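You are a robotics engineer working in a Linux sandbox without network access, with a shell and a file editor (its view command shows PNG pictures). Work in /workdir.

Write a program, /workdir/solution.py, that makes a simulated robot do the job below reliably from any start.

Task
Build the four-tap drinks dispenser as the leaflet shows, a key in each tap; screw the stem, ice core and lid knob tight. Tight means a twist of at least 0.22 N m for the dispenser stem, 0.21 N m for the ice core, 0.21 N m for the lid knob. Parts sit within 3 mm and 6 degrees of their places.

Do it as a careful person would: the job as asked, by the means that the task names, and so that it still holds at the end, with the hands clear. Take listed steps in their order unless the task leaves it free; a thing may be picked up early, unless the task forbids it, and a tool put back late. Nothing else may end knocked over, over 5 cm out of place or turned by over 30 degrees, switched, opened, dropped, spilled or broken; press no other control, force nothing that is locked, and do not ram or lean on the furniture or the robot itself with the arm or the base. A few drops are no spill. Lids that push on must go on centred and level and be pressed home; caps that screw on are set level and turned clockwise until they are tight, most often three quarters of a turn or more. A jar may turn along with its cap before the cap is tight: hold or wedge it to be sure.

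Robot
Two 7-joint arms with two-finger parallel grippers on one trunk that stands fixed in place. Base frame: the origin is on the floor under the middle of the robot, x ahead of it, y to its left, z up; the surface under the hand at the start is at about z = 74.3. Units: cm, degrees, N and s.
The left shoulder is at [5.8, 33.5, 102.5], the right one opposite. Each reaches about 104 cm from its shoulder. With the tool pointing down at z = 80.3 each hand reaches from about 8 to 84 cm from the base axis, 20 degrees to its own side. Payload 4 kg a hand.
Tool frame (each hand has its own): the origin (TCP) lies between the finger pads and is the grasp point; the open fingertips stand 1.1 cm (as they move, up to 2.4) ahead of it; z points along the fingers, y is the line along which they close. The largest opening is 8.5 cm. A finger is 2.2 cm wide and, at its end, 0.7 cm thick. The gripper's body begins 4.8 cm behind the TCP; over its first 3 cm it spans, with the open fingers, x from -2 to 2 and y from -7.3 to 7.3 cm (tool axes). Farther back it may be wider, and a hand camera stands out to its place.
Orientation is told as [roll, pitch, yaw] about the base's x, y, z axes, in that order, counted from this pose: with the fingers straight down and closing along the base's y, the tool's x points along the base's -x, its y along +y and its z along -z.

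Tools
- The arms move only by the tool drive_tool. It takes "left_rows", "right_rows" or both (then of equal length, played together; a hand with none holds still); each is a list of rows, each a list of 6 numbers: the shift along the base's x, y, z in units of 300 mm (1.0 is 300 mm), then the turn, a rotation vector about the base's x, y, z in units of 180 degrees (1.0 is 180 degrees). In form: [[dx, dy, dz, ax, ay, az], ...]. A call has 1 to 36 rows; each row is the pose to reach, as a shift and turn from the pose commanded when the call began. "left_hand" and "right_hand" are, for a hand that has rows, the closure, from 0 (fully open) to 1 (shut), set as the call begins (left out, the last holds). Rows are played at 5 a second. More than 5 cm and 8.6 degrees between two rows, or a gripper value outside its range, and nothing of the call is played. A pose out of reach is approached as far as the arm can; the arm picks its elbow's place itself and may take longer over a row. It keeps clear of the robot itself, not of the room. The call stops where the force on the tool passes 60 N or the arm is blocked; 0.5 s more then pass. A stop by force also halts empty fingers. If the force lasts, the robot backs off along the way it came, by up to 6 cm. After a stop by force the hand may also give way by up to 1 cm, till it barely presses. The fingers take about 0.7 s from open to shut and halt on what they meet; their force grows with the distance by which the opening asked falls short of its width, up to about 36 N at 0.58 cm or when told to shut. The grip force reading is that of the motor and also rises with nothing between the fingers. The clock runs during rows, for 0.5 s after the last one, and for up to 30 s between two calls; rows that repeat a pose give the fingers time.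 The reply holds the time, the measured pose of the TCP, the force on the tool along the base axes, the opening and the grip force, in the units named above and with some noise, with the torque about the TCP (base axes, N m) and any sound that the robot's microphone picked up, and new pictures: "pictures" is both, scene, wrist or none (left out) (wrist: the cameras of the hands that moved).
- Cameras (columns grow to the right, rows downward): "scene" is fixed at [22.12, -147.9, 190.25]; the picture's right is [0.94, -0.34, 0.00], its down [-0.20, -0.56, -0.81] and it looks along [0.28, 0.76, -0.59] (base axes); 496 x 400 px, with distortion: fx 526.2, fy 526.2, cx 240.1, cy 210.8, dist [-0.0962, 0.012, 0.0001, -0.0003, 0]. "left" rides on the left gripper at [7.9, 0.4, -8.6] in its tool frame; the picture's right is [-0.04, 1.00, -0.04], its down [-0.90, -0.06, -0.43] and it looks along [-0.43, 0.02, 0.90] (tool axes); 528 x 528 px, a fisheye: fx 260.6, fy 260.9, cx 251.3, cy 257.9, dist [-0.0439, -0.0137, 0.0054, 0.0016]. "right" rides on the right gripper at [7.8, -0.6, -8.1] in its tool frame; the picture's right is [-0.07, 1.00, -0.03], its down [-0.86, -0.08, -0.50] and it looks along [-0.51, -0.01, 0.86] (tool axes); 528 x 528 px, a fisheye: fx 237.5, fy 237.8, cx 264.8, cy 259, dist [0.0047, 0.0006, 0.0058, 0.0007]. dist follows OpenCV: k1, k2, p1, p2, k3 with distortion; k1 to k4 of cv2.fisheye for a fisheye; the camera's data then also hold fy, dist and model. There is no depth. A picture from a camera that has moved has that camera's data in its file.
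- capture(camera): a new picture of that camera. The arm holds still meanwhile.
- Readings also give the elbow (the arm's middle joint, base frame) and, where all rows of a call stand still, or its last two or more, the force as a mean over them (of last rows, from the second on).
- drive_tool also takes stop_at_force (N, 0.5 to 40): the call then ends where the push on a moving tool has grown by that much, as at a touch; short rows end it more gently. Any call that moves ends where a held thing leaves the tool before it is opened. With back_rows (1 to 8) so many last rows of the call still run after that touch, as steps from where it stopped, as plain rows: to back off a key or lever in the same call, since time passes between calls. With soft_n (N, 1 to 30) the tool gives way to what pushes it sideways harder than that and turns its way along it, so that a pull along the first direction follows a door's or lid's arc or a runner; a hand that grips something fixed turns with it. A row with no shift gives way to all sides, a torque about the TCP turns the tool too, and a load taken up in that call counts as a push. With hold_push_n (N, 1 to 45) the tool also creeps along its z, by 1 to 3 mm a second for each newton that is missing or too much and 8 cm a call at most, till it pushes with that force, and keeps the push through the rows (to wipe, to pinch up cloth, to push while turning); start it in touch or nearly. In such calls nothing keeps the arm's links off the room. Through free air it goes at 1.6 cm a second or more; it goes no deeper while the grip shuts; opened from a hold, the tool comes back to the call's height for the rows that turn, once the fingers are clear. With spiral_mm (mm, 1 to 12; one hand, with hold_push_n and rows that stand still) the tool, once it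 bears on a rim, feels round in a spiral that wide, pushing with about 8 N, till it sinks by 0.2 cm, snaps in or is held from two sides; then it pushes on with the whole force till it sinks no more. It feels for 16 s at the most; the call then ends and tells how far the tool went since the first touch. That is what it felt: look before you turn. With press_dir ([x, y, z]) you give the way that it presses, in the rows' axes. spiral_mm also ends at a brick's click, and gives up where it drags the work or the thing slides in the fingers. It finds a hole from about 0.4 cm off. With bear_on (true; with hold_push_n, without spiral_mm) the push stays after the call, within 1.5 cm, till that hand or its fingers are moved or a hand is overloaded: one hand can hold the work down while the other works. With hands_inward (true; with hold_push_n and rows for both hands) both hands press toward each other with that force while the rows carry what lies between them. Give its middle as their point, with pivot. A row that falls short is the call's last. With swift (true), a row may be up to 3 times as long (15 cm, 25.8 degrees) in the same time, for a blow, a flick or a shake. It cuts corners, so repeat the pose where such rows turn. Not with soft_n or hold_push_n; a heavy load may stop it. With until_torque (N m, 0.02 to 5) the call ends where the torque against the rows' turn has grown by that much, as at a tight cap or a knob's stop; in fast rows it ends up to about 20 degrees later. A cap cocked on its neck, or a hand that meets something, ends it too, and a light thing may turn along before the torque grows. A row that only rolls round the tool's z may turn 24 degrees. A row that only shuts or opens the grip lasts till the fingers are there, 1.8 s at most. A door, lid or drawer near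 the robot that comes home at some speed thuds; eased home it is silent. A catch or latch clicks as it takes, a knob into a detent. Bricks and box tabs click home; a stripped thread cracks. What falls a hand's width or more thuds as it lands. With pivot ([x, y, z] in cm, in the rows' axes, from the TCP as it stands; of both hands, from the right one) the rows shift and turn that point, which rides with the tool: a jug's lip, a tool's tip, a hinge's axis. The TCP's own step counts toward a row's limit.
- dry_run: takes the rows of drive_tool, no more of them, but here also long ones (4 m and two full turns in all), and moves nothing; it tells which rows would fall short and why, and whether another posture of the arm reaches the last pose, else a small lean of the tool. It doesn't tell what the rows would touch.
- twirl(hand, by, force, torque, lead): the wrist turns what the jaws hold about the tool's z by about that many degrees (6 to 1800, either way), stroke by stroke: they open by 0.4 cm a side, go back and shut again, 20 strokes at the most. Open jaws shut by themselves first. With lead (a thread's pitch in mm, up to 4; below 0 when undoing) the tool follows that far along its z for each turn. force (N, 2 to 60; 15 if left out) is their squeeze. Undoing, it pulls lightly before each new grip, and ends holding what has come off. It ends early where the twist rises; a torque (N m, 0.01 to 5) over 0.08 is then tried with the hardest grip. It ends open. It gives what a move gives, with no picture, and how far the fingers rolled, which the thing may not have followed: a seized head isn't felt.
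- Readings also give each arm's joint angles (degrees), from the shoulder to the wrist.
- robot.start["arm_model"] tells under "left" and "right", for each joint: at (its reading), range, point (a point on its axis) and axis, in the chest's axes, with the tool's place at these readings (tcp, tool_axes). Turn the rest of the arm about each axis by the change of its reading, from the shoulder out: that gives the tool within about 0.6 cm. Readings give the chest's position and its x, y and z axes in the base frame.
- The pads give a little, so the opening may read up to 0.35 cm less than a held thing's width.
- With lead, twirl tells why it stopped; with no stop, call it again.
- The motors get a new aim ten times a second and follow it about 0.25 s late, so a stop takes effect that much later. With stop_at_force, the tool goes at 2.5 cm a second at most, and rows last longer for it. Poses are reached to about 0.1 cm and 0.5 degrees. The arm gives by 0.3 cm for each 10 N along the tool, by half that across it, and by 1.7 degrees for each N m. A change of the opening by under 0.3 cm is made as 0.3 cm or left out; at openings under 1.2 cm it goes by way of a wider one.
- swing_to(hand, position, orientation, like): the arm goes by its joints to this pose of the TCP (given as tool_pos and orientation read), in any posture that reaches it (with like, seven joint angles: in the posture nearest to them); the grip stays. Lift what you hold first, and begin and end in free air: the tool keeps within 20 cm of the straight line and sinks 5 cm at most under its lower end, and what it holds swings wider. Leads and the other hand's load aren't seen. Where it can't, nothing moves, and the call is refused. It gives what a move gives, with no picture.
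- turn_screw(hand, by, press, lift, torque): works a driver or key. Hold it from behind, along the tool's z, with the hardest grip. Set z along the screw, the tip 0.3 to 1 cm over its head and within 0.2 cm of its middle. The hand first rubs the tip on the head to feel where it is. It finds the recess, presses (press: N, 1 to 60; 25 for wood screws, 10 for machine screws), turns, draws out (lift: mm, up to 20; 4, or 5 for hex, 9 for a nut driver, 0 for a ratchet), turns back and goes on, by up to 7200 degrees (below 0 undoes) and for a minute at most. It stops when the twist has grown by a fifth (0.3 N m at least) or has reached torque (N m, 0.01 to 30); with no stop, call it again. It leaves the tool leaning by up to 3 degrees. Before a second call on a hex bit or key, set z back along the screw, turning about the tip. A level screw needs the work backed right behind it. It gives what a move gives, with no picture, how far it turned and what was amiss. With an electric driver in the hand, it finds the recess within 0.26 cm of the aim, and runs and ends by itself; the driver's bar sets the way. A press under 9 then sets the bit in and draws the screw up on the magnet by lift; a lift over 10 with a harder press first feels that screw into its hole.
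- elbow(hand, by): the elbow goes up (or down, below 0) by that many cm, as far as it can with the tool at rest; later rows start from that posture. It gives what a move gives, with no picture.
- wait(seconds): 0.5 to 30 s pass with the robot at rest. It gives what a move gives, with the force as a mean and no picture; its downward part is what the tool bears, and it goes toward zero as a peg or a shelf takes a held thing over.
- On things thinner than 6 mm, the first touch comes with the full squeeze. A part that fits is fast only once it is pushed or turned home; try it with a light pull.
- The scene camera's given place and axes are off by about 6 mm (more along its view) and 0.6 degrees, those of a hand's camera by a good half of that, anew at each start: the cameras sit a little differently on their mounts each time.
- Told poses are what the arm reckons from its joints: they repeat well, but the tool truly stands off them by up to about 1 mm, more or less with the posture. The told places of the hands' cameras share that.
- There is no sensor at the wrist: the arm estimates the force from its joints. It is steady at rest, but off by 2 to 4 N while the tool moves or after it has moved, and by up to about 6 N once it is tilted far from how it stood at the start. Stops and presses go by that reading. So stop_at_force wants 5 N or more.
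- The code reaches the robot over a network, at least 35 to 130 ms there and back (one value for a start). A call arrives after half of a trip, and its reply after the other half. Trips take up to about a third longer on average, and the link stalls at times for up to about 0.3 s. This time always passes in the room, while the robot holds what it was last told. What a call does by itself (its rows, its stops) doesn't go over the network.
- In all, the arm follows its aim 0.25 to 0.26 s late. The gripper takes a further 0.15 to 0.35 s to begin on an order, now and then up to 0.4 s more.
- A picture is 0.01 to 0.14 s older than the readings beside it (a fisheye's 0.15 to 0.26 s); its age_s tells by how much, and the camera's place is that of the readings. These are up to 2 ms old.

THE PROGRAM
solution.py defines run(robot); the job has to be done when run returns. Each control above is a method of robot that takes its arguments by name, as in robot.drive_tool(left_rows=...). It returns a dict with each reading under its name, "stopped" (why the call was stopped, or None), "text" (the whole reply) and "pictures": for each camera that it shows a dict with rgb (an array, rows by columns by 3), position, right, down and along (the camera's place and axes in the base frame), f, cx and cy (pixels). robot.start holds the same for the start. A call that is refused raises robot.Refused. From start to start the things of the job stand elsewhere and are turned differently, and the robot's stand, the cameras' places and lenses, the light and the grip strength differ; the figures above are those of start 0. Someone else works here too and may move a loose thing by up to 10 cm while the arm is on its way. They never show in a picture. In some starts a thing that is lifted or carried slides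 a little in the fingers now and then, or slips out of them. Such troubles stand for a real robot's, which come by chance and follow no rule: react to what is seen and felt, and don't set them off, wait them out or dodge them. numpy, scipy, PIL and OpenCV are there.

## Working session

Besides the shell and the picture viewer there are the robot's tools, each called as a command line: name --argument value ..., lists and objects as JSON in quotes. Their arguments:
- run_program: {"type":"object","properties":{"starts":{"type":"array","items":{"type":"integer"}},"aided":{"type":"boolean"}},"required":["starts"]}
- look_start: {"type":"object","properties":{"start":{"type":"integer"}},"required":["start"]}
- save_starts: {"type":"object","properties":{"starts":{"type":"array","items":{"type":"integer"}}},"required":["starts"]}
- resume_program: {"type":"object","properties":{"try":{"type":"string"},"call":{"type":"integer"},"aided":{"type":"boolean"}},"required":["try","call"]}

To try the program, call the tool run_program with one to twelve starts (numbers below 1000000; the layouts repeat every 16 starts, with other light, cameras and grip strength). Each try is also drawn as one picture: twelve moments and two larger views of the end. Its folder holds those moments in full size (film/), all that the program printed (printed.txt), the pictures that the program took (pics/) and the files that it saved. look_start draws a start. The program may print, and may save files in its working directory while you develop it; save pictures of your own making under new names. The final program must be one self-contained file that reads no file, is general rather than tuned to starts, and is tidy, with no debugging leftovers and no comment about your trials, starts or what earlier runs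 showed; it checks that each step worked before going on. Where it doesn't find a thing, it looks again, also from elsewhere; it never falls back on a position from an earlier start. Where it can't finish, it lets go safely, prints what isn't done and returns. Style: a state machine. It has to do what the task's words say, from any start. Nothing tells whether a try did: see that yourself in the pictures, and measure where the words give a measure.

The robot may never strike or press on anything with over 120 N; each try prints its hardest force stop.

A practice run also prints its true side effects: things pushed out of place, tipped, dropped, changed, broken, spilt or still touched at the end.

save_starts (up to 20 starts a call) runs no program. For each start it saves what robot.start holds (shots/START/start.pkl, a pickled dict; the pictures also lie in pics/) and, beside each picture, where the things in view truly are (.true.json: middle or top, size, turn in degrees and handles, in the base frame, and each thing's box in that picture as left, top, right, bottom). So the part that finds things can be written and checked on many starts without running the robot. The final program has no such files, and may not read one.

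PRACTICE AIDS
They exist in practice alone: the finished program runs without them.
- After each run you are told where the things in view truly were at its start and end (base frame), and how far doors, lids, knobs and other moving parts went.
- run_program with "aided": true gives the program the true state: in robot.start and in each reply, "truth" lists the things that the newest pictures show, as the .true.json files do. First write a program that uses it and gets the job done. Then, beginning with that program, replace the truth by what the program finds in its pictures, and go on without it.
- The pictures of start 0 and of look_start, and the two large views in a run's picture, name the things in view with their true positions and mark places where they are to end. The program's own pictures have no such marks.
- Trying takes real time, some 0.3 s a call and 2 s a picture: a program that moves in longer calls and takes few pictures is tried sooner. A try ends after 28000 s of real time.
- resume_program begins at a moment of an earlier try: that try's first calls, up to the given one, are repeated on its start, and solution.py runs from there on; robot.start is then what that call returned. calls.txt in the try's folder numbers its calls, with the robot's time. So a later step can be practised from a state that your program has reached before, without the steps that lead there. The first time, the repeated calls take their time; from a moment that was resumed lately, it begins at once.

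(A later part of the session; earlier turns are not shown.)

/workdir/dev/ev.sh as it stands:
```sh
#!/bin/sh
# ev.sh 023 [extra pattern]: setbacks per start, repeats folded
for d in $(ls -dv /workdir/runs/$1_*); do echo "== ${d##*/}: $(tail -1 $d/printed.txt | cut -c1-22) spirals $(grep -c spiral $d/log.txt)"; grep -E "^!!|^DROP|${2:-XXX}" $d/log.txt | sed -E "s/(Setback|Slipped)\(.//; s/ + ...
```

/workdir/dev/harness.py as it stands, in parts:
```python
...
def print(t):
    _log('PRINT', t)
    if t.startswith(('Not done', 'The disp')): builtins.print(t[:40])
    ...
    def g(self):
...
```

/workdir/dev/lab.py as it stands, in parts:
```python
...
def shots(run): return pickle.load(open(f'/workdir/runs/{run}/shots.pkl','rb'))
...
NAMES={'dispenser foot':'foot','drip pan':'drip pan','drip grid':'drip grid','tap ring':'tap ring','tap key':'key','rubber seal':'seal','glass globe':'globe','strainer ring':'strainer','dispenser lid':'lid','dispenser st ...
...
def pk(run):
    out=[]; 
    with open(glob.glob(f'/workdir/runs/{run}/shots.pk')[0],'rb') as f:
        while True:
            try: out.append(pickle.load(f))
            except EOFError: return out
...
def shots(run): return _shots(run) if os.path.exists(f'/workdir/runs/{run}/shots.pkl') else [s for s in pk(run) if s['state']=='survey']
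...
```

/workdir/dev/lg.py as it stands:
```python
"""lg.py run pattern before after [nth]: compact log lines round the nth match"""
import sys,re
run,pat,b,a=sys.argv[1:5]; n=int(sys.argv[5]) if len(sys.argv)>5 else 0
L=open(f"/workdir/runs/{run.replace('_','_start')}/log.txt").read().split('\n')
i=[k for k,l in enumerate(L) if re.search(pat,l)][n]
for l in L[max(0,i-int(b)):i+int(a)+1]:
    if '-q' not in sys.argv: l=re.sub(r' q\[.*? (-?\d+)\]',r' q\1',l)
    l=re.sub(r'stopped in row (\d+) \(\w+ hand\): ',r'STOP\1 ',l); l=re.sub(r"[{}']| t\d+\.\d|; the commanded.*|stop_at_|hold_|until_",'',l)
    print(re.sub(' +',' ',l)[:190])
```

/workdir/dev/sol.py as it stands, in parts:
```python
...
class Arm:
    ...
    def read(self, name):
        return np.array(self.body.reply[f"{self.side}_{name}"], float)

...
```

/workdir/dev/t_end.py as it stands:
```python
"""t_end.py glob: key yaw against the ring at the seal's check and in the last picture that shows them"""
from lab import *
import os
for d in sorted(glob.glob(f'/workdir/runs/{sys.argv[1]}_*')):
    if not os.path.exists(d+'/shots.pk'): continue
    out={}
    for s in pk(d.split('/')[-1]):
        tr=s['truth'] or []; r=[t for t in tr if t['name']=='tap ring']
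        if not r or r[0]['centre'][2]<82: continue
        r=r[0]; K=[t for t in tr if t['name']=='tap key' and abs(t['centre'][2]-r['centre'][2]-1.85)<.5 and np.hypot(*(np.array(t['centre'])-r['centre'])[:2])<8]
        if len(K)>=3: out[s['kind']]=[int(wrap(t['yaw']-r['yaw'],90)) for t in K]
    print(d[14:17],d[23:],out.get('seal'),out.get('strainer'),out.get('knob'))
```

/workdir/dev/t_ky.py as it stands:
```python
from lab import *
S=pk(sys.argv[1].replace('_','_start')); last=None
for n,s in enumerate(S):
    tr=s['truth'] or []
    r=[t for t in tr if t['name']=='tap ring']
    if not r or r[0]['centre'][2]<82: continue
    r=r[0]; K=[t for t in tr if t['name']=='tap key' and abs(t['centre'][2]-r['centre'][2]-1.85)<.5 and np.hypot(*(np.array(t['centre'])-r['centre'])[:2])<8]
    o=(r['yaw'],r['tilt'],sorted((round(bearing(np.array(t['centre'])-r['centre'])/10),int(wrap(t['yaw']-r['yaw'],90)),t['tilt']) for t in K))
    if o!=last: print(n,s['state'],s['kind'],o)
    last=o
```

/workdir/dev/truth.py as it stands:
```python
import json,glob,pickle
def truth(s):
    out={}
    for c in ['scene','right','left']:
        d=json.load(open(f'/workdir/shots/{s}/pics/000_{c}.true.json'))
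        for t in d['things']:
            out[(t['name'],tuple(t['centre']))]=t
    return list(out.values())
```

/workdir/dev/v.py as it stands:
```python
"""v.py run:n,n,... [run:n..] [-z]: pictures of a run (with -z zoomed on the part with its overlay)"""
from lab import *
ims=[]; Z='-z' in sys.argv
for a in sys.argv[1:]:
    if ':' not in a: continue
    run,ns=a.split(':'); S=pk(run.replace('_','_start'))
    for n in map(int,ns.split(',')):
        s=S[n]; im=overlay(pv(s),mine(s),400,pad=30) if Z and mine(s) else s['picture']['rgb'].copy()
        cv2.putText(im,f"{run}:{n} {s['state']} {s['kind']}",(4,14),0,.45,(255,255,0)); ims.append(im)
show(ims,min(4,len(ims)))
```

```bash
cd /workdir/dev; ./ev.sh 027 'FOUND' 110; python t_end.py 027 | tr -d ,
```

```text
== 027_start16: The dispenser is built spirals 3
!! approach globe: it is not where it was')
 FOUND v[77, 78, 79] globe m0.63 lean 0 rise 0.5 err[-0.12 -0.09 0.44] tilt 0
!! lower lid: it caught on the way down')
== 027_start17: ValueError: min() iter spirals 0
!! approach foot: it is not where it was')
 FOUND v[15, 16, 17] foot m0.61 lean 0 rise 0.0 err[-0.01 0.01 -0.05] tilt 0
!! check key: it is not in its place')
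 FOUND v[51, 52, 53] key m0.62 lean 4 rise 0.5 err[ 0.01 -0. 0.09] tilt 0
!! lower key: it caught on the way down')
!! approach key: it is not where it was')
 FOUND v[62, 63, 64] key m0.67 lean 0 rise 0.4 err[-0.05 -0.06 0. ] tilt 0
 FOUND v[62, 63, 64] key m0.68 lean 0 rise 0.4 err[-0.01 -0.08 0. ] tilt 0
 FOUND v[62, 63, 64] key m0.25 lean 0 rise 0.4 err[-0.73 4.29 0. ] tilt 0
 FOUND v[62, 63, 64] key m0.24 lean 0 rise 0.4 err[-1.6 8.64 0. ] tilt 0
 FOUND v[62, 63, 64] key block m0.63 lean 0 rise 0.0 err[ 0.02 -0.18 0.02] tilt 0
!! plan key: ValueError('min() iterable argument is empty')
== 027_start18: The dispenser is built spirals 3
!! lower lid: it caught on the way down')
== 027_start19: Not done: knob spirals 2
!! approach foot: it is not where it was')
 FOUND v[15, 16, 17] foot m0.69 lean 0 rise 0.0 err[-0.09 -0.05 -0.02] tilt 0
!! check knob: it is not in its place')
 FOUND v[98, 99, 100] knob m0.77 lean 0 rise 24.7 err[-0.18 -0.04 0.02] tilt 0
!! check knob: it is not in its place')
 FOUND v[104, 105, 106] knob m0.77 lean 2 rise 24.7 err[-0.09 -0.05 0.03] tilt 0
!! check knob: it is not in its place')
 FOUND v[110, 111, 112] knob m0.79 lean 0 rise 24.7 err[-0.08 0. 0.03] tilt 0
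!! check knob: it is not in its place')
 FOUND v[116, 117, 118] knob m0.78 lean 0 rise 24.7 err[-0.1 -0.02 0.02] tilt 0
!! check knob: it is not in its place')
 FOUND v[122, 123, 124] knob m0.78 lean 0 rise 24.7 err[-0.11 0.04 0.01] tilt 0
!! check knob: it is not in its place')
 FOUND v[128, 129, 130] knob m0.79 lean 2 rise 24.6 err[-0.08 0.01 0.06] tilt 0
!! lift knob: the right arm was stopped:  the arm was blocked
7 !! aim knob: the ice core is not where it was')
5 !! aim knob: the right arm was stopped:  the arm was blocked
== 027_start20: The dispenser is built spirals 2
!! lower drip pan: it caught on the way down')
!! lower strainer: it caught on the way down')
== 027_start21: The dispenser is built spirals 1
== 027_start22: The dispenser is built spirals 1
!! lower key: it caught on the way down')
!! lower lid: it caught on the way down')
== 027_start23: The dispenser is built spirals 3
!! aim foot: it slipped out of the fingers')
 FOUND v[17, 18, 19] foot m0.66 lean 0 rise 0.0 err[ 0.05 -0.09 -0.06] tilt 0
!! lift foot: it slipped out of the fingers')
 FOUND v[22, 23, 24] foot m0.65 lean 0 rise 0.0 err[ 0.03 -0.16 -0.06] tilt 0
!! aim seal: it slipped out of the fingers')
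 FOUND v[86, 87, 88] seal m0.74 lean 0 rise 0.0 err[ 0.1 0.04 -0.11] tilt 0
!! aim strainer: it slipped out of the fingers')
 FOUND v[113, 114, 115] strainer m0.71 lean 0 rise 0.0 err[ 0.1 -0.11 -0.11] tilt 0
3 !! lower strainer: it caught on the way down')
!! lower lid: it caught on the way down')
== 027_start24: The dispenser is built spirals 4
!! check knob: it is not in its place')
 FOUND v[95, 96, 97] knob m0.76 lean 0 rise 26.0 err[-0.06 -0.15 -0.01] tilt 0
== 027_start25: The dispenser is built spirals 3
== 027_start29: The dispenser is built spirals 5
!! lower key: it caught on the way down')
!! lower lid: it caught on the way down')
== 027_start31: The dispenser is built spirals 2
!! lift drip grid: it slipped out of the fingers')
 FOUND v[27, 28, 29] drip grid m0.69 lean 0 rise 0.0 err[ 0. 0.06 -0.13] tilt 0
!! grasp globe: the fingers did not close on it')
 FOUND v[77, 78, 79] globe m0.36 lean 0 rise 0.5 err[-0.06 0.03 0.35] tilt 0
3 !! lower globe: it caught on the way down')
!! aim strainer: it slipped out of the fingers')
 FOUND v[97, 98, 99] strainer m0.65 lean 0 rise 0.0 err[ 0.01 0.03 -0.12] tilt 0
!! lift strainer: it slipped out of the fingers')
 FOUND v[102, 103, 104] strainer m0.68 lean 5 rise 0.0 err[-0.08 0.04 0.24] tilt 0
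027 16 [2 -1 1 -3] [2 -1 1 -3] [2 -1 1 -2]
027 17 None None None
027 18 [1 -1 -1 0] [7 6 19 -4] [6 6 19 -4]
027 19 [0 0 0 2] [10 -19 17 18] [10 -18 17 18]
027 20 [-3 -10 11] [-3 -11 11] [-3 -11 11]
027 21 [1 -1 1 2] [1 -1 1 2] [0 -2 0 1]
027 22 [-3 -1 0 0] [-2 0 0 1] [-2 -1 0 1]
027 23 [0 1 -1 2] None None
027 24 [1 0 0 0] [5 -12 2 -4] [5 -11 3 -3]
027 25 [-1 -2 -1 1] [-2 -2 -2 1] [-1 -2 -1 1]
027 29 [-1 2 -1 0] [-1 3 -1 0] [-1 3 -1 0]
027 31 [1 -1 0 2] [0 -2 2 3] [1 -2 2 3]
```

```bash
cd /workdir/dev; for s in 20 23 18 19 24; do echo "== $s"; python t_ky.py 027_$s | tr -d ',' | awk '{print}' | tail -n +9 | cut -c1-110 | head -9; done
```

```text
== 20
== 23
134 check knob (-101.0 0 [(8 -25 0) (17 24 0)])
== 18
98 check knob (-116.0 0 [(-12 19 0) (-3 6 0) (6 -4 0) (15 6 0)])
== 19
82 check ice core (-98.0 0 [(-10 17 0) (-1 10 0) (8 -19 0) (17 18 0)])
92 check lid (-98.0 0 [(-10 17 0) (-1 10 0) (8 -18 0) (17 18 0)])
97 check knob (-104.0 0 [(-10 16 0) (-1 10 0) (8 -19 0) (17 17 0)])
103 check knob (-106.0 0 [(-11 17 0) (-2 10 0) (7 -19 0) (16 18 0)])
109 check knob (-111.0 0 [(-11 16 0) (-2 10 0) (7 -19 0) (16 17 0)])
115 check knob (-113.0 0 [(-11 16 0) (-2 10 0) (7 -19 0) (16 17 0)])
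121 check knob (-115.0 0 [(-12 17 0) (-3 10 0) (7 -19 0) (15 17 0)])
127 check knob (-168.0 0 [(-17 17 0) (-8 10 0) (1 -19 0) (10 18 0)])
133 aim knob (-168.0 4 [(-17 17 4) (-8 10 4) (1 -19 4) (10 18 4)])
== 24
89 check lid (25.0 0 [(-16 5 0) (-6 2 0) (3 -12 0) (11 -4 0)])
94 check knob (19.0 0 [(-16 5 0) (-7 2 0) (2 -12 0) (11 -3 0)])
100 check knob (17.0 0 [(-16 5 0) (-7 3 0) (2 -11 0) (11 -3 0)])
```

```bash
cd /workdir/dev; for s in 20 23 18 19 24; do echo "== $s"; python t_ky.py 027_$s | tr -d ',' | head -8 | tail -n +$([ $s = 20 ] && echo 2 || echo 6) | cut -c1-110 | head -4; done; python lg.py 027_19 'PLAN globe' 0 16 -1
```

```text
== 20
49 check key (-76.0 0 [(10 0 0)])
55 check key (-74.0 0 [(-7 -1 0) (11 0 0)])
61 check key (-74.0 0 [(-7 -1 0) (2 3 0) (11 0 0)])
66 check key (-73.0 0 [(-16 0 0) (-7 -1 0) (2 4 0) (11 0 0)])
== 23
93 check seal (-77.0 0 [(-17 -1 0) (-8 0 0) (1 2 0) (10 1 0)])
109 check ice core (-100.0 0 [(8 -26 0) (17 23 0)])
128 aim lid (-100.0 0 [(8 -26 0) (17 24 0)])
== 18
71 check seal (-106.0 0 [(-11 -1 0) (-2 1 0) (7 0 0) (16 -1 0)])
82 check ice core (-114.0 0 [(-11 19 0) (-2 7 0) (7 -4 0) (16 6 0)])
92 aim lid (-115.0 0 [(-11 20 0) (-2 7 0) (7 -3 0) (16 6 0)])
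== 19
66 check key (-89.0 0 [(-18 2 0) (-9 0 0) (0 0 0) (9 0 0)])
67 approach seal (-89.0 0 [(-9 0 0) (0 0 0) (9 0 0)])
70 aim seal (-89.0 0 [(-18 2 0) (-9 0 0) (0 0 0) (9 0 0)])
== 24
63 check key (31.0 0 [(-15 1 0) (-6 0 0) (3 0 0) (12 0 0)])
68 check seal (30.0 0 [(-15 1 0) (-6 0 0) (3 0 0) (12 0 0)])
79 check ice core (27.0 0 [(-15 5 0) (-6 2 0) (3 -12 0) (12 -4 0)])
PLAN globe left [91.78 18.71 73.75] -> seat [ 65.25 -18.91 87.07] tilt 38 cost 0.8
 c146 l 23 [88.22 15.54 85.82] [-0.1 37.8 150.1] F[-0.9 -1.0 -0.3] T[-0.15 -0.02 0.26] g6.48/0.0 q43 
 c147 l 4 [88.26 15.63 85.75] [0.3 38.2 150.0] F[0.2 -0.9 0.5] T[-0.11 0.04 0.08] g2.48/0.1 q44 
 c148 l 4 force: 12 [88.25 15.56 81.78] [-0.2 37.9 149.7] F[0.0 -0.8 -0.4] T[-0.05 0.02 0.07] g2.48/0.0 q46 
 c149 l 6 [88.26 15.56 81.86] [-0.1 37.9 149.7] F[1.4 -0.9 1.4] T[-0.05 0.12 0.17] g0.6/40.1 q46 
 hold v73 globe m0.17 err[ 0.87 -0.3 -0.11] tilt 1 SLID m0.64 d[-0.67 0. -0.39] a[ 5.22 -2.02 -6.8 ] err[ 0.2 0.08 -0.21] tilt 1
 c150 l 4 [88.21 15.52 85.29] [-0.1 38.0 149.7] F[0.1 -0.4 -3.5] T[-0.23 0.05 -0.01] g0.6/40.8 q44 
 hold v74 globe m0.64 err[ 0.16 0.04 -0.18] tilt 1
 c151 l 15 [65.3 -13.73 98.31] [-0.6 40.1 111.0] F[-0.4 0.2 -2.9] T[-0.1 0.02 0.19] g0.6/40.1 q56 
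 hold v75 globe m0.50 err[ 0.2 -0.08 -0.21] tilt 3 SLID m0.58 d[-0.23 0.02 0.02] a[ 2.29 2.16 -2.72] err[ 0.12 0.07 -0.37] tilt 3
 fit v[75] stem m0.59 d[-0.02 0.11 -0. ] err[-0.06 -0.01 -0.06] tilt 0
 c152 l 7 [60.86 -19.62 98.35] [-0.3 37.7 107.7] F[0.1 0.0 -3.0] T[-0.07 0.15 0.13] g0.6/40.4 q51 
 c153 l 18 force: 6 [60.84 -19.69 95.13] [-0.5 37.8 107.4] F[-0.9 0.3 2.1] T[0.12 0.1 0.26] g0.6/40.6 q54 
 c154 l 4 [60.84 -19.67 95.14] [-0.3 37.8 107.4] F[-0.3 -0.6 -0.4] T[0.08 0.1 0.2] g1.88/0.0 q54 
 c155 l 4 [60.8 -19.75 98.85] [-0.4 37.8 107.3] F[-0.8 -0.6 -1.4] T[-0.03 -0.1 0.0] g1.88/0.0 q51 
 fit v[76] globe m0.40 d[-0.13 -0.06 -0. ] err[-0.09 0.03 -0.1 ] tilt 0
 c156 l 25 [38.02 65.04 108.01] [0.0 4.9 -140.0] F[0.1 -0.4 -1.4] T[0.06 -0.13 -0.04] g1.88/0.0 q19 
```

```bash
cd /workdir/dev; python lg.py 027_19 'PLAN ice core.*seat' 0 24 -1 | tail -14; echo; python lg.py 027_23 'PLAN globe.*seat' 0 42 -1 | grep -v "hold\|fit" | sed -n '7,11p;19,30p'
```

```text
 hold v81 ice core m0.65 err[-0.07 -0.09 0.08] tilt 0
 fit v[81] stem m0.63 d[-0.07 -0.11 -0. ] err[-0.13 -0.11 -0.06] tilt 0
 c164 r 10 [65.19 -18.83 98.22] [0.2 0.0 -150.1] F[2.4 -0.5 0.6] T[0.0 0.29 -0.13] g2.92/40.8 q-5 
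 c165 r 15 force: 6 [65.21 -18.88 96.43] [0.1 0.0 -150.1] F[1.4 -1.9 1.9] T[0.18 0.25 -0.03] g2.92/40.0 q-6 STOP11 the force on the tool changed by as much as was asked
 c166 r 19 push_n: 5 [65.22 -18.9 96.37] [0.2 -0.1 69.5] F[0.0 -0.7 2.9] T[0.29 0.24 -0.02] g2.92/40.6 q-133 
 c167 r 4 [65.21 -18.89 96.37] [0.1 0.0 69.6] F[1.1 -2.7 0.4] T[0.32 0.33 0.0] g4.32/0.1 q-133 
 c168 r 14 [65.21 -18.91 96.26] [0.3 0.3 -6.9] F[1.8 -1.2 -0.3] T[0.15 0.31 0.06] g4.32/0.1 q132 
 c169 r 1 [65.2 -18.95 96.28] [0.0 -0.3 -7.1] F[0.8 -2.8 1.1] T[0.29 0.2 0.06] g4.32/0.1 q131 
 c170 r 6 [65.2 -18.91 96.31] [0.1 -0.3 -7.1] F[1.2 -0.7 1.0] T[0.3 0.18 0.0] g2.92/40.4 q131 
 c171 r 28 push_n: 5 torque: 0.3 [65.2 -18.89 96.2] [-0.1 0.0 82.8] F[0.0 -0.3 4.8] T[0.31 0.21 -0.05] g2.92/40.8 q-117 
 c172 r 4 [65.2 -18.89 96.2] [-0.1 0.0 82.8] F[0.7 -2.0 0.9] T[0.18 0.11 -0.11] g4.32/0.0 q-117 
 c173 r 14 [65.16 -18.94 95.87] [-0.2 -0.1 -9.9] F[1.1 -1.8 -0.1] T[0.09 0.13 -0.09] g4.32/0.1 q131 
 c174 r 1 [65.27 -18.85 96.28] [0.2 0.1 -10.0] F[-0.1 -2.1 -0.7] T[0.16 -0.12 -0.11] g4.32/0.1 q131 
 c175 r 6 [65.19 -18.91 96.2] [0.2 0.2 -10.0] F[-0.7 -0.5 -0.1] T[0.06 0.1 -0.13] g2.96/40.9 q131 

 c206 r 24 [55.3 -62.42 99.81] [0.4 29.5 -169.9] F[-1.5 -2.3 -1.4] T[0.53 -0.05 0.36] g0.56/41.2 q15 
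 c207 r 6 [56.71 -56.28 99.7] [0.0 27.1 -171.3] F[-0.5 -1.7 -3.1] T[0.33 -0.05 0.27] g0.56/41.2 q6 
 c208 r 18 force: 6 [56.68 -56.34 96.8] [0.1 27.2 -171.2] F[-2.1 -1.6 0.0] T[0.18 -0.04 0.33] g0.6/41.2 q4 STOP17 the force on the tool changed by as much as was asked
 c209 r 4 [56.69 -56.34 96.81] [0.1 27.1 -171.2] F[-2.2 -1.4 1.8] T[0.13 -0.16 0.28] g1.88/0.0 q4 
 c210 r 4 [56.72 -56.38 100.82] [0.1 27.1 -171.3] F[-3.1 -1.4 1.1] T[0.15 -0.31 0.26] g1.88/0.0 q6 
 c217 r 15 [50.36 -59.27 105.99] [0.6 0.3 165.1] F[0.1 -0.6 0.1] T[0.1 0.11 0.09] g3.0/42.3 q-8 
 c218 r 10 [57.9 -60.87 99.66] [0.6 0.3 165.1] F[-1.0 -0.8 -2.7] T[0.24 -0.17 0.13] g3.0/42.7 q-8 
 c219 r 16 force: 6 [57.99 -60.89 97.87] [0.6 0.3 165.1] F[-1.9 -1.5 0.4] T[0.22 -0.29 0.16] g3.0/42.9 q-8 STOP12 the force on the tool changed by as much as was asked
 c220 r 19 push_n: 5 [57.93 -60.94 97.83] [0.1 0.2 24.5] F[0.8 -1.7 3.2] T[0.3 -0.46 0.05] g3.0/42.5 q-134 
 c221 r 4 [57.93 -60.94 97.83] [0.1 0.2 24.4] F[-2.0 -1.1 -0.1] T[0.35 -0.26 0.05] g4.4/0.0 q-134 
 c222 r 14 [57.87 -60.85 97.65] [0.4 0.1 -51.3] F[-0.7 -1.3 0.5] T[0.24 -0.01 0.01] g4.4/0.1 q128 
 c223 r 1 [57.96 -60.94 97.84] [0.0 -0.2 -51.5] F[-1.0 -1.7 0.4] T[0.31 -0.01 0.07] g4.4/0.1 q127 
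 c224 r 6 [58.0 -60.9 97.86] [0.1 -0.3 -51.4] F[1.2 0.1 0.9] T[0.24 -0.16 0.04] g3.0/42.3 q128 
 c225 r 28 push_n: 5 torque: 0.3 [58.01 -60.91 97.77] [-0.2 0.3 38.2] F[-1.2 -1.5 3.0] T[0.43 -0.04 0.31] g3.0/43.1 q-118 
 c226 r 4 [57.93 -60.97 97.55] [-0.4 0.1 38.5] F[-0.6 -1.9 -0.3] T[0.4 -0.01 0.08] g4.4/0.1 q-118 
 c227 r 14 [58.07 -60.83 97.52] [0.2 0.0 -53.7] F[0.3 -2.5 0.1] T[0.29 0.13 0.18] g4.4/0.0 q128 
 c228 r 1 [58.06 -60.94 97.54] [0.2 -0.1 -53.9] F[0.6 -2.1 0.5] T[0.29 0.14 0.13] g4.4/0.0 q128 
```

```bash
cd /workdir/dev; python - <<'E'
from lab import *
S=pk('027_start23')
for n in range(93,111):
    s=S[n]; K=[(np.round(t['centre'],1).tolist(),t['yaw']) for t in s['truth'] if t['name'] in('tap key',)]
    print(n,s['call'],s['state'],s['kind'],K,[t['yaw'] for t in s['truth'] if t['name']=='tap ring'])
E
python v.py 027_23:93,97,98,108
```

```text
93 188 check seal [([59.5, -67.4, 88.1], 13.0), ([56.4, -54.1, 88.1], 14.0), ([51.3, -62.4, 88.1], -78.0), ([64.6, -59.2, 88.1], -75.0)] [-77.0]
94 190 approach globe [([59.5, -67.4, 88.1], 13.0), ([56.4, -54.1, 88.1], 14.0), ([51.3, -62.4, 88.1], -78.0), ([64.6, -59.2, 88.1], -75.0)] [-77.0]
95 193 grasp globe [([59.5, -67.4, 88.1], 13.0), ([56.4, -54.1, 88.1], 14.0), ([51.3, -62.4, 88.1], -78.0), ([64.6, -59.2, 88.1], -75.0)] [-77.0]
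96 194 lift globe [([59.5, -67.4, 88.1], 13.0), ([56.4, -54.1, 88.1], 14.0), ([51.3, -62.4, 88.1], -78.0), ([64.6, -59.2, 88.1], -75.0)] [-77.0]
97 195 aim globe [([59.5, -67.4, 88.1], 13.0), ([56.4, -54.1, 88.1], 14.0), ([51.3, -62.4, 88.1], -78.0), ([64.6, -59.2, 88.1], -75.0)] [-77.0]
98 199 check globe [([59.5, -67.4, 88.1], 13.0), ([56.4, -54.1, 88.1], 14.0), ([51.3, -62.4, 88.1], -78.0), ([64.6, -59.2, 88.1], -75.0)] [-77.0]
99 201 approach globe [([59.5, -67.4, 88.1], 13.0), ([56.4, -54.1, 88.1], 14.0), ([51.3, -62.4, 88.1], -78.0), ([64.6, -59.2, 88.1], -75.0)] [-77.0]
100 204 grasp globe [([59.5, -67.4, 88.1], 13.0), ([56.4, -54.1, 88.1], 14.0), ([51.3, -62.4, 88.1], -78.0), ([64.6, -59.2, 88.1], -75.0)] [-77.0]
101 205 lift globe [([59.5, -67.4, 88.1], 13.0), ([56.4, -54.1, 88.1], 14.0), ([51.3, -62.4, 88.1], -78.0), ([64.6, -59.2, 88.1], -75.0)] [-77.0]
102 206 aim globe [([59.5, -67.4, 88.1], 13.0), ([56.4, -54.1, 88.1], 14.0), ([51.3, -62.4, 88.1], -78.0), ([64.6, -59.2, 88.1], -75.0)] [-77.0]
103 210 check globe [([59.5, -67.4, 88.1], 13.0), ([56.4, -54.1, 88.1], 14.0), ([51.3, -62.4, 88.1], -78.0), ([64.6, -59.2, 88.1], -75.0)] [-77.0]
104 211 approach ice core [([59.5, -67.4, 88.1], 13.0), ([56.4, -54.1, 88.1], 14.0), ([51.3, -62.4, 88.1], -78.0), ([64.6, -59.2, 88.1], -75.0)] [-77.0]
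105 212 approach ice core [([59.5, -67.4, 88.1], 13.0), ([56.4, -54.1, 88.1], 14.0), ([51.3, -62.4, 88.1], -78.0), ([64.6, -59.2, 88.1], -75.0)] [-77.0]
106 215 grasp ice core [([59.5, -67.4, 88.1], 13.0), ([56.4, -54.1, 88.1], 14.0), ([51.3, -62.4, 88.1], -78.0), ([64.6, -59.2, 88.1], -75.0)] [-77.0]
107 216 lift ice core [([59.5, -67.4, 88.1], 13.0), ([56.4, -54.1, 88.1], 14.0), ([51.3, -62.4, 88.1], -78.0), ([64.6, -59.2, 88.1], -75.0)] [-77.0]
108 217 aim ice core [([59.5, -67.4, 88.1], 13.0), ([56.4, -54.1, 88.1], 14.0), ([51.3, -62.4, 88.1], -78.0), ([64.6, -59.2, 88.1], -75.0)] [-77.0]
109 271 check ice core [([52.4, -64.1, 78.7], -58.0), ([59.2, -54.1, 88.1], -36.0), ([51.2, -59.6, 88.1], -167.0), ([65.0, -49.8, 75.6], -160.0)] [-100.0]
110 272 approach strainer [([52.4, -64.1, 78.7], -58.0), ([59.2, -54.1, 88.1], -36.0), ([51.2, -59.6, 88.1], -167.0), ([65.0, -49.8, 75.6], -160.0)] [-100.0]
```

View /workdir/pics/m.png

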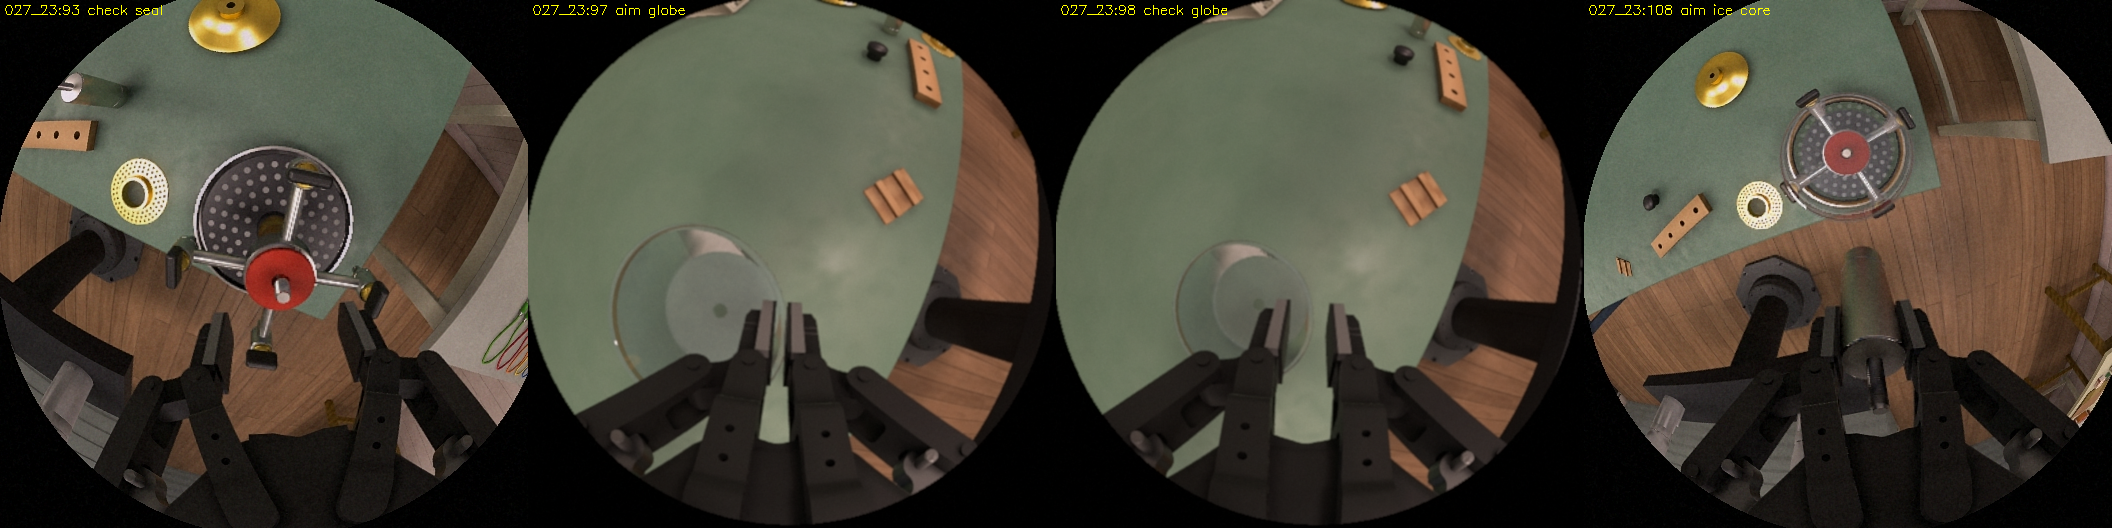

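```bash
cd /workdir/dev; python lg.py 027_23 ' c229 ' 0 43 0 | grep -v " r 1 \| r 14 " | sed -E 's/STOP([0-9]+) the (torque|force)[^;]*/S\1\2/' | cut -c1-150
```

```text
 c229 r 6 [58.04 -60.95 97.54] [0.1 0.0 -53.9] F[-0.1 -2.7 0.6] T[0.38 0.22 0.15] g3.0/42.2 q128 
 c230 r 28 push_n: 5 torque: 0.3 [58.0 -60.89 97.45] [-0.3 0.0 36.0] F[-2.3 -2.6 4.9] T[0.26 0.01 0.12] g3.0/41.8 q-117 
 c231 r 4 [58.0 -60.89 97.45] [-0.3 0.0 35.9] F[-1.5 -1.9 0.9] T[0.22 -0.16 0.11] g4.4/0.1 q-117 
 c234 r 6 [58.03 -60.94 97.46] [-0.1 0.1 -57.5] F[2.3 -1.8 -0.1] T[0.4 0.23 0.2] g3.04/42.9 q125 
 c235 r 28 push_n: 5 torque: 0.3 [58.0 -60.89 97.37] [-0.3 0.1 32.6] F[-0.8 0.3 3.6] T[0.28 -0.18 0.28] g3.04/42.8 q-119 
 c236 r 4 [58.0 -60.89 97.37] [-0.3 0.1 32.6] F[-0.4 -1.9 -0.4] T[0.24 0.03 0.19] g4.4/0.1 q-119 
 c239 r 6 [58.03 -60.88 97.43] [-0.2 0.3 -59.0] F[-1.2 -0.9 2.6] T[-0.07 0.26 0.07] g3.04/42.6 q122 
 c240 r 28 push_n: 5 torque: 0.3 [57.96 -60.96 97.34] [0.0 -0.2 72.9] F[-1.0 -0.9 2.3] T[0.17 0.09 -0.08] g3.04/42.7 q-85 S25torque
 c241 r 5 [57.85 -61.1 97.31] [0.0 -0.1 64.4] F[-3.0 -3.0 0.0] T[-0.11 -0.03 0.22] g3.04/42.8 q-92 
 c242 r 4 [57.96 -60.95 97.32] [0.0 -0.1 64.4] F[-0.5 -0.8 -0.1] T[0.13 0.01 0.12] g4.44/0.0 q-93 
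 c243 r 13 [58.02 -61.09 97.35] [0.2 -0.1 -52.9] F[0.7 -2.1 -0.2] T[0.4 0.22 0.28] g4.44/0.1 q128 
 c245 r 6 [58.06 -61.02 97.36] [0.2 -0.2 -53.2] F[2.2 -1.0 0.5] T[0.33 0.09 0.22] g3.0/42.6 q128 
 c246 r 28 push_n: 5 torque: 0.3 [57.89 -61.12 97.26] [0.1 0.3 -117.7] F[1.4 0.2 1.1] T[0.22 0.15 -0.1] g3.0/43.2 q68 S8torque
 c247 r 5 [57.89 -61.04 97.25] [0.0 0.4 -126.3] F[-0.3 0.8 0.3] T[0.15 0.03 0.04] g3.0/42.8 q60 heard: thud
 c248 r 4 [57.88 -61.14 97.24] [-0.1 0.4 -126.3] F[-0.7 -1.6 0.3] T[0.25 0.12 0.13] g4.4/0.0 q61 
 c249 r 6 [58.0 -61.0 97.21] [0.3 -0.1 -36.7] F[-1.0 -0.9 0.0] T[0.23 0.06 0.11] g4.4/0.1 q143 
 c251 r 6 [57.96 -60.92 97.23] [-0.2 0.0 -36.9] F[0.3 -1.4 -0.2] T[0.21 -0.02 0.05] g3.0/42.4 q143 
 c252 r 28 push_n: 5 torque: 0.3 [57.95 -60.92 97.22] [-0.1 -0.1 -60.6] F[-0.3 -2.0 -0.2] T[0.29 0.03 0.0] g3.0/42.7 q121 S3torque
 c253 r 5 [57.95 -60.92 97.22] [-0.1 -0.1 -68.5] F[0.1 -2.3 -0.5] T[0.27 0.1 0.4] g3.0/42.5 q114 
 c254 r 4 [57.95 -60.92 97.23] [-0.1 -0.1 -69.2] F[0.0 -2.0 -0.3] T[0.37 0.18 0.1] g4.4/0.0 q113 
 c255 r 2 [57.98 -60.95 97.22] [-0.1 -0.1 -54.1] F[-0.6 -1.5 1.4] T[0.1 0.02 0.23] g4.4/0.1 q126 
 c257 r 6 [57.97 -60.95 97.23] [-0.1 -0.1 -54.3] F[-0.5 -1.5 1.5] T[0.12 0.0 0.21] g3.0/43.1 q126 
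 c258 r 5 [58.04 -61.1 97.25] [0.1 -0.2 -63.3] F[3.8 -4.6 1.8] T[0.18 0.35 0.12] g3.04/43.0 q118 heard: thud
 c259 r 4 [58.05 -61.1 97.25] [0.1 -0.1 -63.3] F[1.1 -1.3 1.6] T[0.14 0.34 0.1] g4.4/0.1 q118 
 c260 r 3 [57.86 -60.76 97.28] [-0.2 0.1 -31.8] F[-1.1 -1.5 0.3] T[0.28 -0.14 -0.03] g4.4/0.0 q147 
 c262 r 6 [57.95 -60.93 97.2] [0.2 0.2 -31.6] F[-1.3 -1.6 0.1] T[0.16 -0.05 0.34] g3.0/42.6 q148 
 c263 r 28 push_n: 5 torque: 0.3 [57.95 -60.94 97.16] [0.1 -0.2 -63.2] F[-0.4 -1.1 2.1] T[0.27 0.24 -0.12] g3.0/42.5 q118 S5torque
 c264 r 5 [57.94 -60.93 97.16] [-0.1 -0.1 -71.0] F[0.3 -0.2 1.0] T[0.18 0.19 0.54] g3.04/43.0 q111 
 c265 r 4 [57.94 -60.93 97.17] [-0.1 -0.1 -72.0] F[0.1 -0.7 0.8] T[0.15 0.13 0.17] g4.44/0.2 q110 
 c266 r 2 [58.06 -60.86 97.12] [0.0 0.0 -56.9] F[-1.2 -1.6 0.5] T[0.22 -0.08 0.19] g4.44/0.0 q123 
 c268 r 6 [57.99 -60.97 97.15] [0.0 0.0 -57.0] F[0.8 -0.9 1.2] T[0.06 0.09 0.16] g3.04/43.1 q123 
 c269 r 5 [57.98 -60.88 97.15] [0.0 0.1 -64.9] F[-0.2 1.0 1.4] T[0.07 0.1 0.68] g3.0/42.6 q116 
 c270 r 4 [57.94 -61.0 97.15] [0.0 0.1 -66.0] F[-0.8 -0.6 0.8] T[0.2 0.07 0.05] g4.4/0.0 q115 
 c271 r 4 [57.93 -60.91 101.2] [0.0 0.1 -66.0] F[-0.7 -0.7 1.1] T[0.08 -0.05 0.11] g4.4/0.0 q118 
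 fit v[109] ice core m0.51 d[ 0.14 -0.15 0. ] err[ 0.17 -0.16 -0.05] tilt 0
```

```bash
cd /workdir/dev; python lg.py 027_20 'PLAN seal' 0 18 0 | tail -9 | cut -c1-260;  grep -A18 'PLAN seal' ../runs/027_start20/log.txt | grep -o "the right tool went.*" | cut -c1-200; grep -n "thud" ../runs/02[2-7]_*/log.txt | grep -v "left the tool" | sed -E 's/.*runs\/(.*)\/log.txt:[0-9]+: +(c[0-9]+) t[0-9.]+ . ([0-9]+) (\{[^}]*\})?.*/\1 \2 \3/; s/start//' | tr '\n' ';'
```

```text
 fit v[70] tap ring m0.60 d[0.09 0.03 0. ] err[ 0.03 -0.01 -0.13] tilt 0
 c145 r 7 [54.07 -61.61 93.93] [0.1 0.3 165.0] F[-1.1 3.0 0.4] T[-0.39 -0.02 -0.19] g4.72/41.4 q-6 
 c146 r 21 force: 6 [54.06 -61.67 91.31] [0.1 0.3 165.0] F[-0.2 3.1 2.4] T[-0.47 0.03 -0.16] g4.72/41.7 q-6 STOP16 the force on the tool changed by as much as was asked
 c147 r 3 push_n: 8 spiral_mm: 3 press_dir: [0 0 -1] [54.0 -61.62 90.35] [0.1 0.3 164.6] F[-0.8 2.9 -0.2] T[-0.48 0.07 -0.13] g4.72/41.7 q-6 STOP3 it sank and bears again or is held from two
 c148 r 4 [53.99 -61.62 90.35] [0.1 0.3 164.6] F[-0.1 3.5 -1.2] T[-0.49 0.05 -0.14] g5.88/0.1 q-6 
 c149 r 4 [54.04 -61.58 94.34] [0.1 0.3 164.6] F[-0.9 1.3 -1.2] T[-0.24 -0.02 -0.32] g5.88/0.0 q-5 
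 fit v[71] seal m0.72 d[-0.09 0.01 0. ] err[-0.06 0. -0.11] tilt 0
 c150 r 9 [37.99 -64.99 107.99] [-0.1 4.8 140.2] F[0.8 2.5 0.5] T[-0.44 0.2 -0.27] g5.88/0.1 q-8 
PLAN globe left [90.77 26.24 74.44] -> spot [72. 9.5 74.44] tilt 38 cost 2.2
the right tool went since the first touch': [-0.02 0.03 -0.1] 'heard': 'thud'}
023_15 c68 9;026_1 c79 6;026_1 c219 6;026_1 c314 6;026_1 c347 6;026_1 c373 4;026_1 c429 4;026_3 c17 6;026_3 c47 6;026_3 c213 6;026_3 c249 3;026_6 c20 6;026_6 c45 6;026_6 c105 6;026_6 c183 6;026_8 c63 6;026_8 c132 6;026_8 c206 6;026_8 c337 6;027_20 c147 3;027_23 c247 5;027_23 c258 5;
```

```bash
cd /workdir/dev; cat > t_sc.py <<'E'
"""t_sc.py glob kind: strokes of a screw: turned/torque at end/offset in mm from the true axis"""
from lab import *
import re
kind=sys.argv[2]
for d in sorted(glob.glob(f'/workdir/runs/{sys.argv[1]}_*')):
    if not os.path.exists(d+'/shots.pk'): continue
    S=pk(d.split('/')[-1]); a=[s for s in S if s['kind']==kind and s['state']=='aim']; c=[s for s in S if s['kind']==kind and s['state']=='check']
    if not c or c[-1]['call']-a[-1]['call']<15: continue
    ax=np.array([t['centre'] for t in c[-1]['truth'] if NAMES.get(t['name'])==kind][0][:2])
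    L={int(m.group(1)):m for m in re.finditer(r' c(\d+) t\S+ . (\d+) (\{.*?\})? \[(.*?)\] \[(.*?)\] F\[(.*?)\] T\[(.*?)\] g(.*?)/(\S+) q\[(.*?)\]',open(d+'/log.txt').read())}
    f=lambda n,g:np.array(L[n].group(g).split(),float); out=[]
    for n in range(a[-1]['call']+3,c[-1]['call']):
        t=abs(f(n,10)[6]-f(n-1,10)[6])
        if f(n,9)>20 and t>3: out.append(f"{t:.0f}/{10*np.linalg.norm(f(n,4)[:2]-ax):.0f}")
    print(d[14:17],d[23:],f"s{S[-1]['size']:.2f}",' '.join(out[3:]),'| sum',sum(int(o.split('/')[0]) for o in out))
E
python t_sc.py '02[237]' 'ice core'
```

```text
022 0 s1.00 11/0 247/1 122/1 10/1 | sum 892
022 1 s1.04 245/0 10/0 | sum 871
022 2 s0.98 246/1 135/0 9/0 | sum 1006
022 3 s0.97 133/0 11/0 249/1 248/0 199/1 10/0 30/1 10/1 11/1 | sum 1065
022 4 s1.04 11/1 243/0 243/0 152/0 9/1 | sum 1073
022 5 s1.01 43/1 11/1 51/1 12/1 248/1 47/0 10/1 | sum 1050
023 10 s0.98 248/0 248/0 48/1 7/1 8/1 | sum 1182
023 11 s0.99 247/1 27/1 8/1 249/1 71/1 7/1 7/2 | sum 1234
023 12 s0.97 239/1 204/0 7/1 7/0 | sum 1065
023 13 s1.05 8/1 245/0 245/0 187/0 7/1 10/0 8/1 7/1 | sum 1129
023 14 s0.99 247/1 204/1 6/1 7/1 | sum 1091
023 7 s1.00 176/1 8/1 247/1 33/1 7/1 4/1 8/1 8/1 7/1 8/1 | sum 1125
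023 9 s1.04 61/1 9/1 248/1 194/1 6/1 7/2 | sum 1144
027 16 s1.00 243/1 242/1 65/1 7/2 7/1 | sum 878
027 18 s0.98 8/1 54/1 9/1 246/1 43/1 8/1 70/1 6/1 7/1 | sum 1038
027 19 s0.97 8/1 247/1 36/1 8/1 247/1 9/1 8/1 8/1 7/1 8/0 | sum 1072
027 20 s1.04 240/1 216/0 7/0 7/1 | sum 1062
027 21 s1.01 8/1 248/1 191/0 8/0 172/0 7/0 8/0 | sum 1051
027 22 s0.98 95/1 8/1 247/0 209/1 6/1 7/1 | sum 1191
027 23 s1.00 244/1 207/1 7/2 60/2 8/1 22/1 7/1 8/2 30/1 7/0 7/1 | sum 1224
027 24 s1.03 195/1 8/1 249/1 55/0 8/0 8/1 | sum 1159
027 25 s1.04 245/1 245/0 23/1 7/1 8/0 | sum 1147
027 29 s1.05 244/1 243/0 7/0 7/0 | sum 1115
027 31 s0.97 244/1 73/0 7/0 7/2 | sum 945
```

```bash
cd /workdir; grep -n "^2[34][0-9]" runs/027_start23/calls.txt | sed -n '9,12p' | cut -c1-140; cat > dev/exp1.py <<'E'
import numpy as np
def run(robot):
    def rep(tag,r):
        T=r['truth']; ring=[t for t in T if t['name']=='tap ring'][0]; y=lambda n:[t['yaw'] for t in T if t['name']==n]
        K=[int((t['yaw']-ring['yaw']+45)%90-45) for t in T if t['name']=='tap key' and t['centre'][2]>85]
        print(tag,'Tz',r['right_ft_torque'][2],'core',y('ice core'),'globe',y('glass globe'),'ring',ring['yaw'],ring['tilt'],K,r.get('heard') or '',file=f,flush=True)
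    f=open('log.txt','w')
    def roll(a,step,**k):
        n=max(1,round(abs(a)/step)); return robot.drive_tool(right_rows=[[0,0,0,0,0,-a*(i+1)/n/180] for i in range(n)],**k)
    def hand(c,**k): return robot.drive_tool(right_rows=[[0]*6]*6,right_hand=c,**k)
    rep('a',roll(100,10,hold_push_n=5,pictures='scene'))
    hand(0.48); roll(-100,20); rep('regrip',hand(1.0,pictures='scene'))
    for k in range(12):
        r=roll(20,10,hold_push_n=5,pictures='scene'); rep(f'turn{120+20*k}',r)
        robot.wait(seconds=5); rep('   wait',robot.capture(camera='scene'))
E
cp dev/exp1.py solution.py
```

```text
238:238 697.1 s drive_tool
239:239 699.3 s drive_tool
240:240 707.4 s drive_tool
241:241 709.0 s drive_tool
```

resume_program --try "027_start23" --call 239 --aided true

```text
start 23: the program crashed; ended at 716 s after 7 calls; force stops 0; side effects: dd core is still touched; picture: runs/028_start23/film.png
truly, at the start (base frame, cm): dispenser foot middle [70.7, -12.2, 77.5], turned -86.0 degrees; drip pan middle [76.2, 5.4, 75.6], turned -79.0 degrees; drip grid middle [65.4, 23.0, 76.0], turned -98.0 degrees; tap ring middle [76.9, -29.8, 76.6], turned -59.0 degrees; tap key middle [57.3, -20.9, 77.0], turned 100.0 degrees; tap key middle [58.0, -25.1, 77.0], turned 107.0 degrees; tap key middle [58.7, -29.3, 77.0], turned -14.0 degrees; tap key middle [59.5, -33.6, 77.0], turned -63.0 degrees; rubber seal middle [58.1, -2.6, 76.1], turned 59.0 degrees; glass globe middle [84.8, 27.5, 78.9], turned -74.0 degrees; strainer ring middle [54.9, -44.5, 75.6], turned -58.0 degrees; dispenser lid middle [78.2, -46.4, 76.7], turned -92.0 degrees; dispenser stem middle [62.6, 9.7, 80.6], turned -94.0 degrees; ice core middle [65.2, -37.2, 80.8],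 turned -125.0 degrees; lid knob middle [65.9, -24.0, 76.3], turned -88.0 degrees; key block middle [58.4, -27.2, 75.7], turned -80.0 degrees
truly, at the end (base frame, cm): dispenser foot middle [58.0, -60.8, 77.5], turned -136.0 degrees; drip pan middle [57.9, -60.8, 77.1], turned -139.0 degrees; drip grid middle [57.9, -60.8, 77.8], turned -143.0 degrees; tap ring middle [57.9, -60.8, 86.2], turned -77.0 degrees; tap key middle [59.5, -67.4, 88.1], turned 13.0 degrees; tap key middle [56.4, -54.2, 88.1], turned 14.0 degrees; tap key middle [51.3, -62.4, 88.1], turned -78.0 degrees; tap key middle [64.6, -59.2, 88.1], turned -75.0 degrees; rubber seal middle [57.9, -60.8, 88.3], turned -6.0 degrees; glass globe middle [57.9, -60.8, 92.6], turned -165.0 degrees; strainer ring middle [54.9, -44.5, 75.6], turned -58.0 degrees; dispenser lid middle [78.2, -46.4, 76.7], turned -92.0 degrees; dispenser stem middle [58.0, -60.8, 84.7], turned 144.0 degrees; ice core middle [58.0, -60.8, 95.0], turned -145.0 degrees; lid knob middle [65.9, -24.0, 76.3], turned -88.0 degrees; key block middle [58.3, -27.2, 75.7], turned -80.0 degrees
Traceback (most recent call last):
  File "solution.py", line 15, in run
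    robot.wait(seconds=5); rep('   wait',robot.capture(camera='scene'))
                           ~~~^^^^^^^^^^^^^^^^^^^^^^^^^^^^^^^^^^^^^^^^^
  File "solution.py", line 6, in rep
    print(tag,'Tz',r['right_ft_torque'][2],'core',y('ice core'),'globe',y('glass globe'),'ring',ring['yaw'],ring['tilt'],K,r.get('heard') or '',file=f,flush=True)
                   ~^^^^^^^^^^^^^^^^^^^
KeyError: 'right_ft_torque'
```

```bash
cd /workdir; sed -i "s/robot.wait(seconds=5); rep('   wait',robot.capture(camera='scene'))/rep('   open',hand(0.48,pictures='scene')); roll(-20,20); rep('   shut',hand(1.0,pictures='scene'))/" dev/exp1.py; cp dev/exp1.py solution.py
```

```text
(no output)
```

resume_program --try "027_start23" --call 239 --aided true

```text
start 23: the program ran to its end; ended at 792 s after 52 calls; force stops 0; side effects: dd core is still touched; picture: runs/029_start23/film.png
truly, at the start (base frame, cm): dispenser foot middle [70.7, -12.2, 77.5], turned -86.0 degrees; drip pan middle [76.2, 5.4, 75.6], turned -79.0 degrees; drip grid middle [65.4, 23.0, 76.0], turned -98.0 degrees; tap ring middle [76.9, -29.8, 76.6], turned -59.0 degrees; tap key middle [57.3, -20.9, 77.0], turned 100.0 degrees; tap key middle [58.0, -25.1, 77.0], turned 107.0 degrees; tap key middle [58.7, -29.3, 77.0], turned -14.0 degrees; tap key middle [59.5, -33.6, 77.0], turned -63.0 degrees; rubber seal middle [58.1, -2.6, 76.1], turned 59.0 degrees; glass globe middle [84.8, 27.5, 78.9], turned -74.0 degrees; strainer ring middle [54.9, -44.5, 75.6], turned -58.0 degrees; dispenser lid middle [78.2, -46.4, 76.7], turned -92.0 degrees; dispenser stem middle [62.6, 9.7, 80.6], turned -94.0 degrees; ice core middle [65.2, -37.2, 80.8], turned -125.0 degrees; lid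 knob middle [65.9, -24.0, 76.3], turned -88.0 degrees; key block middle [58.4, -27.2, 75.7], turned -80.0 degrees
truly, at the end (base frame, cm): dispenser foot middle [58.0, -60.8, 77.5], turned -136.0 degrees; drip pan middle [57.9, -60.8, 77.1], turned -139.0 degrees; drip grid middle [57.9, -60.8, 77.8], turned -143.0 degrees; tap ring middle [58.0, -60.9, 86.2], turned -85.0 degrees; tap key middle [58.6, -67.7, 88.1], turned 0.0 degrees; tap key middle [57.4, -54.1, 88.1], turned 8.0 degrees; tap key middle [51.2, -61.5, 88.1], turned -83.0 degrees; tap key middle [64.8, -60.3, 88.1], turned -85.0 degrees; rubber seal middle [57.9, -60.9, 88.3], turned -13.0 degrees; glass globe middle [57.9, -60.9, 92.5], turned -173.0 degrees; strainer ring middle [54.9, -44.5, 75.6], turned -58.0 degrees; dispenser lid middle [78.2, -46.4, 76.7], turned -92.0 degrees; dispenser stem middle [58.0, -60.8, 84.7], turned 136.0 degrees; ice core middle [58.0, -60.8, 94.9], turned 86.0 degrees; lid knob middle [65.9, -24.0, 76.3], turned -88.0 degrees; key block middle [58.3, -27.2, 75.7], turned -80.0 degrees
```

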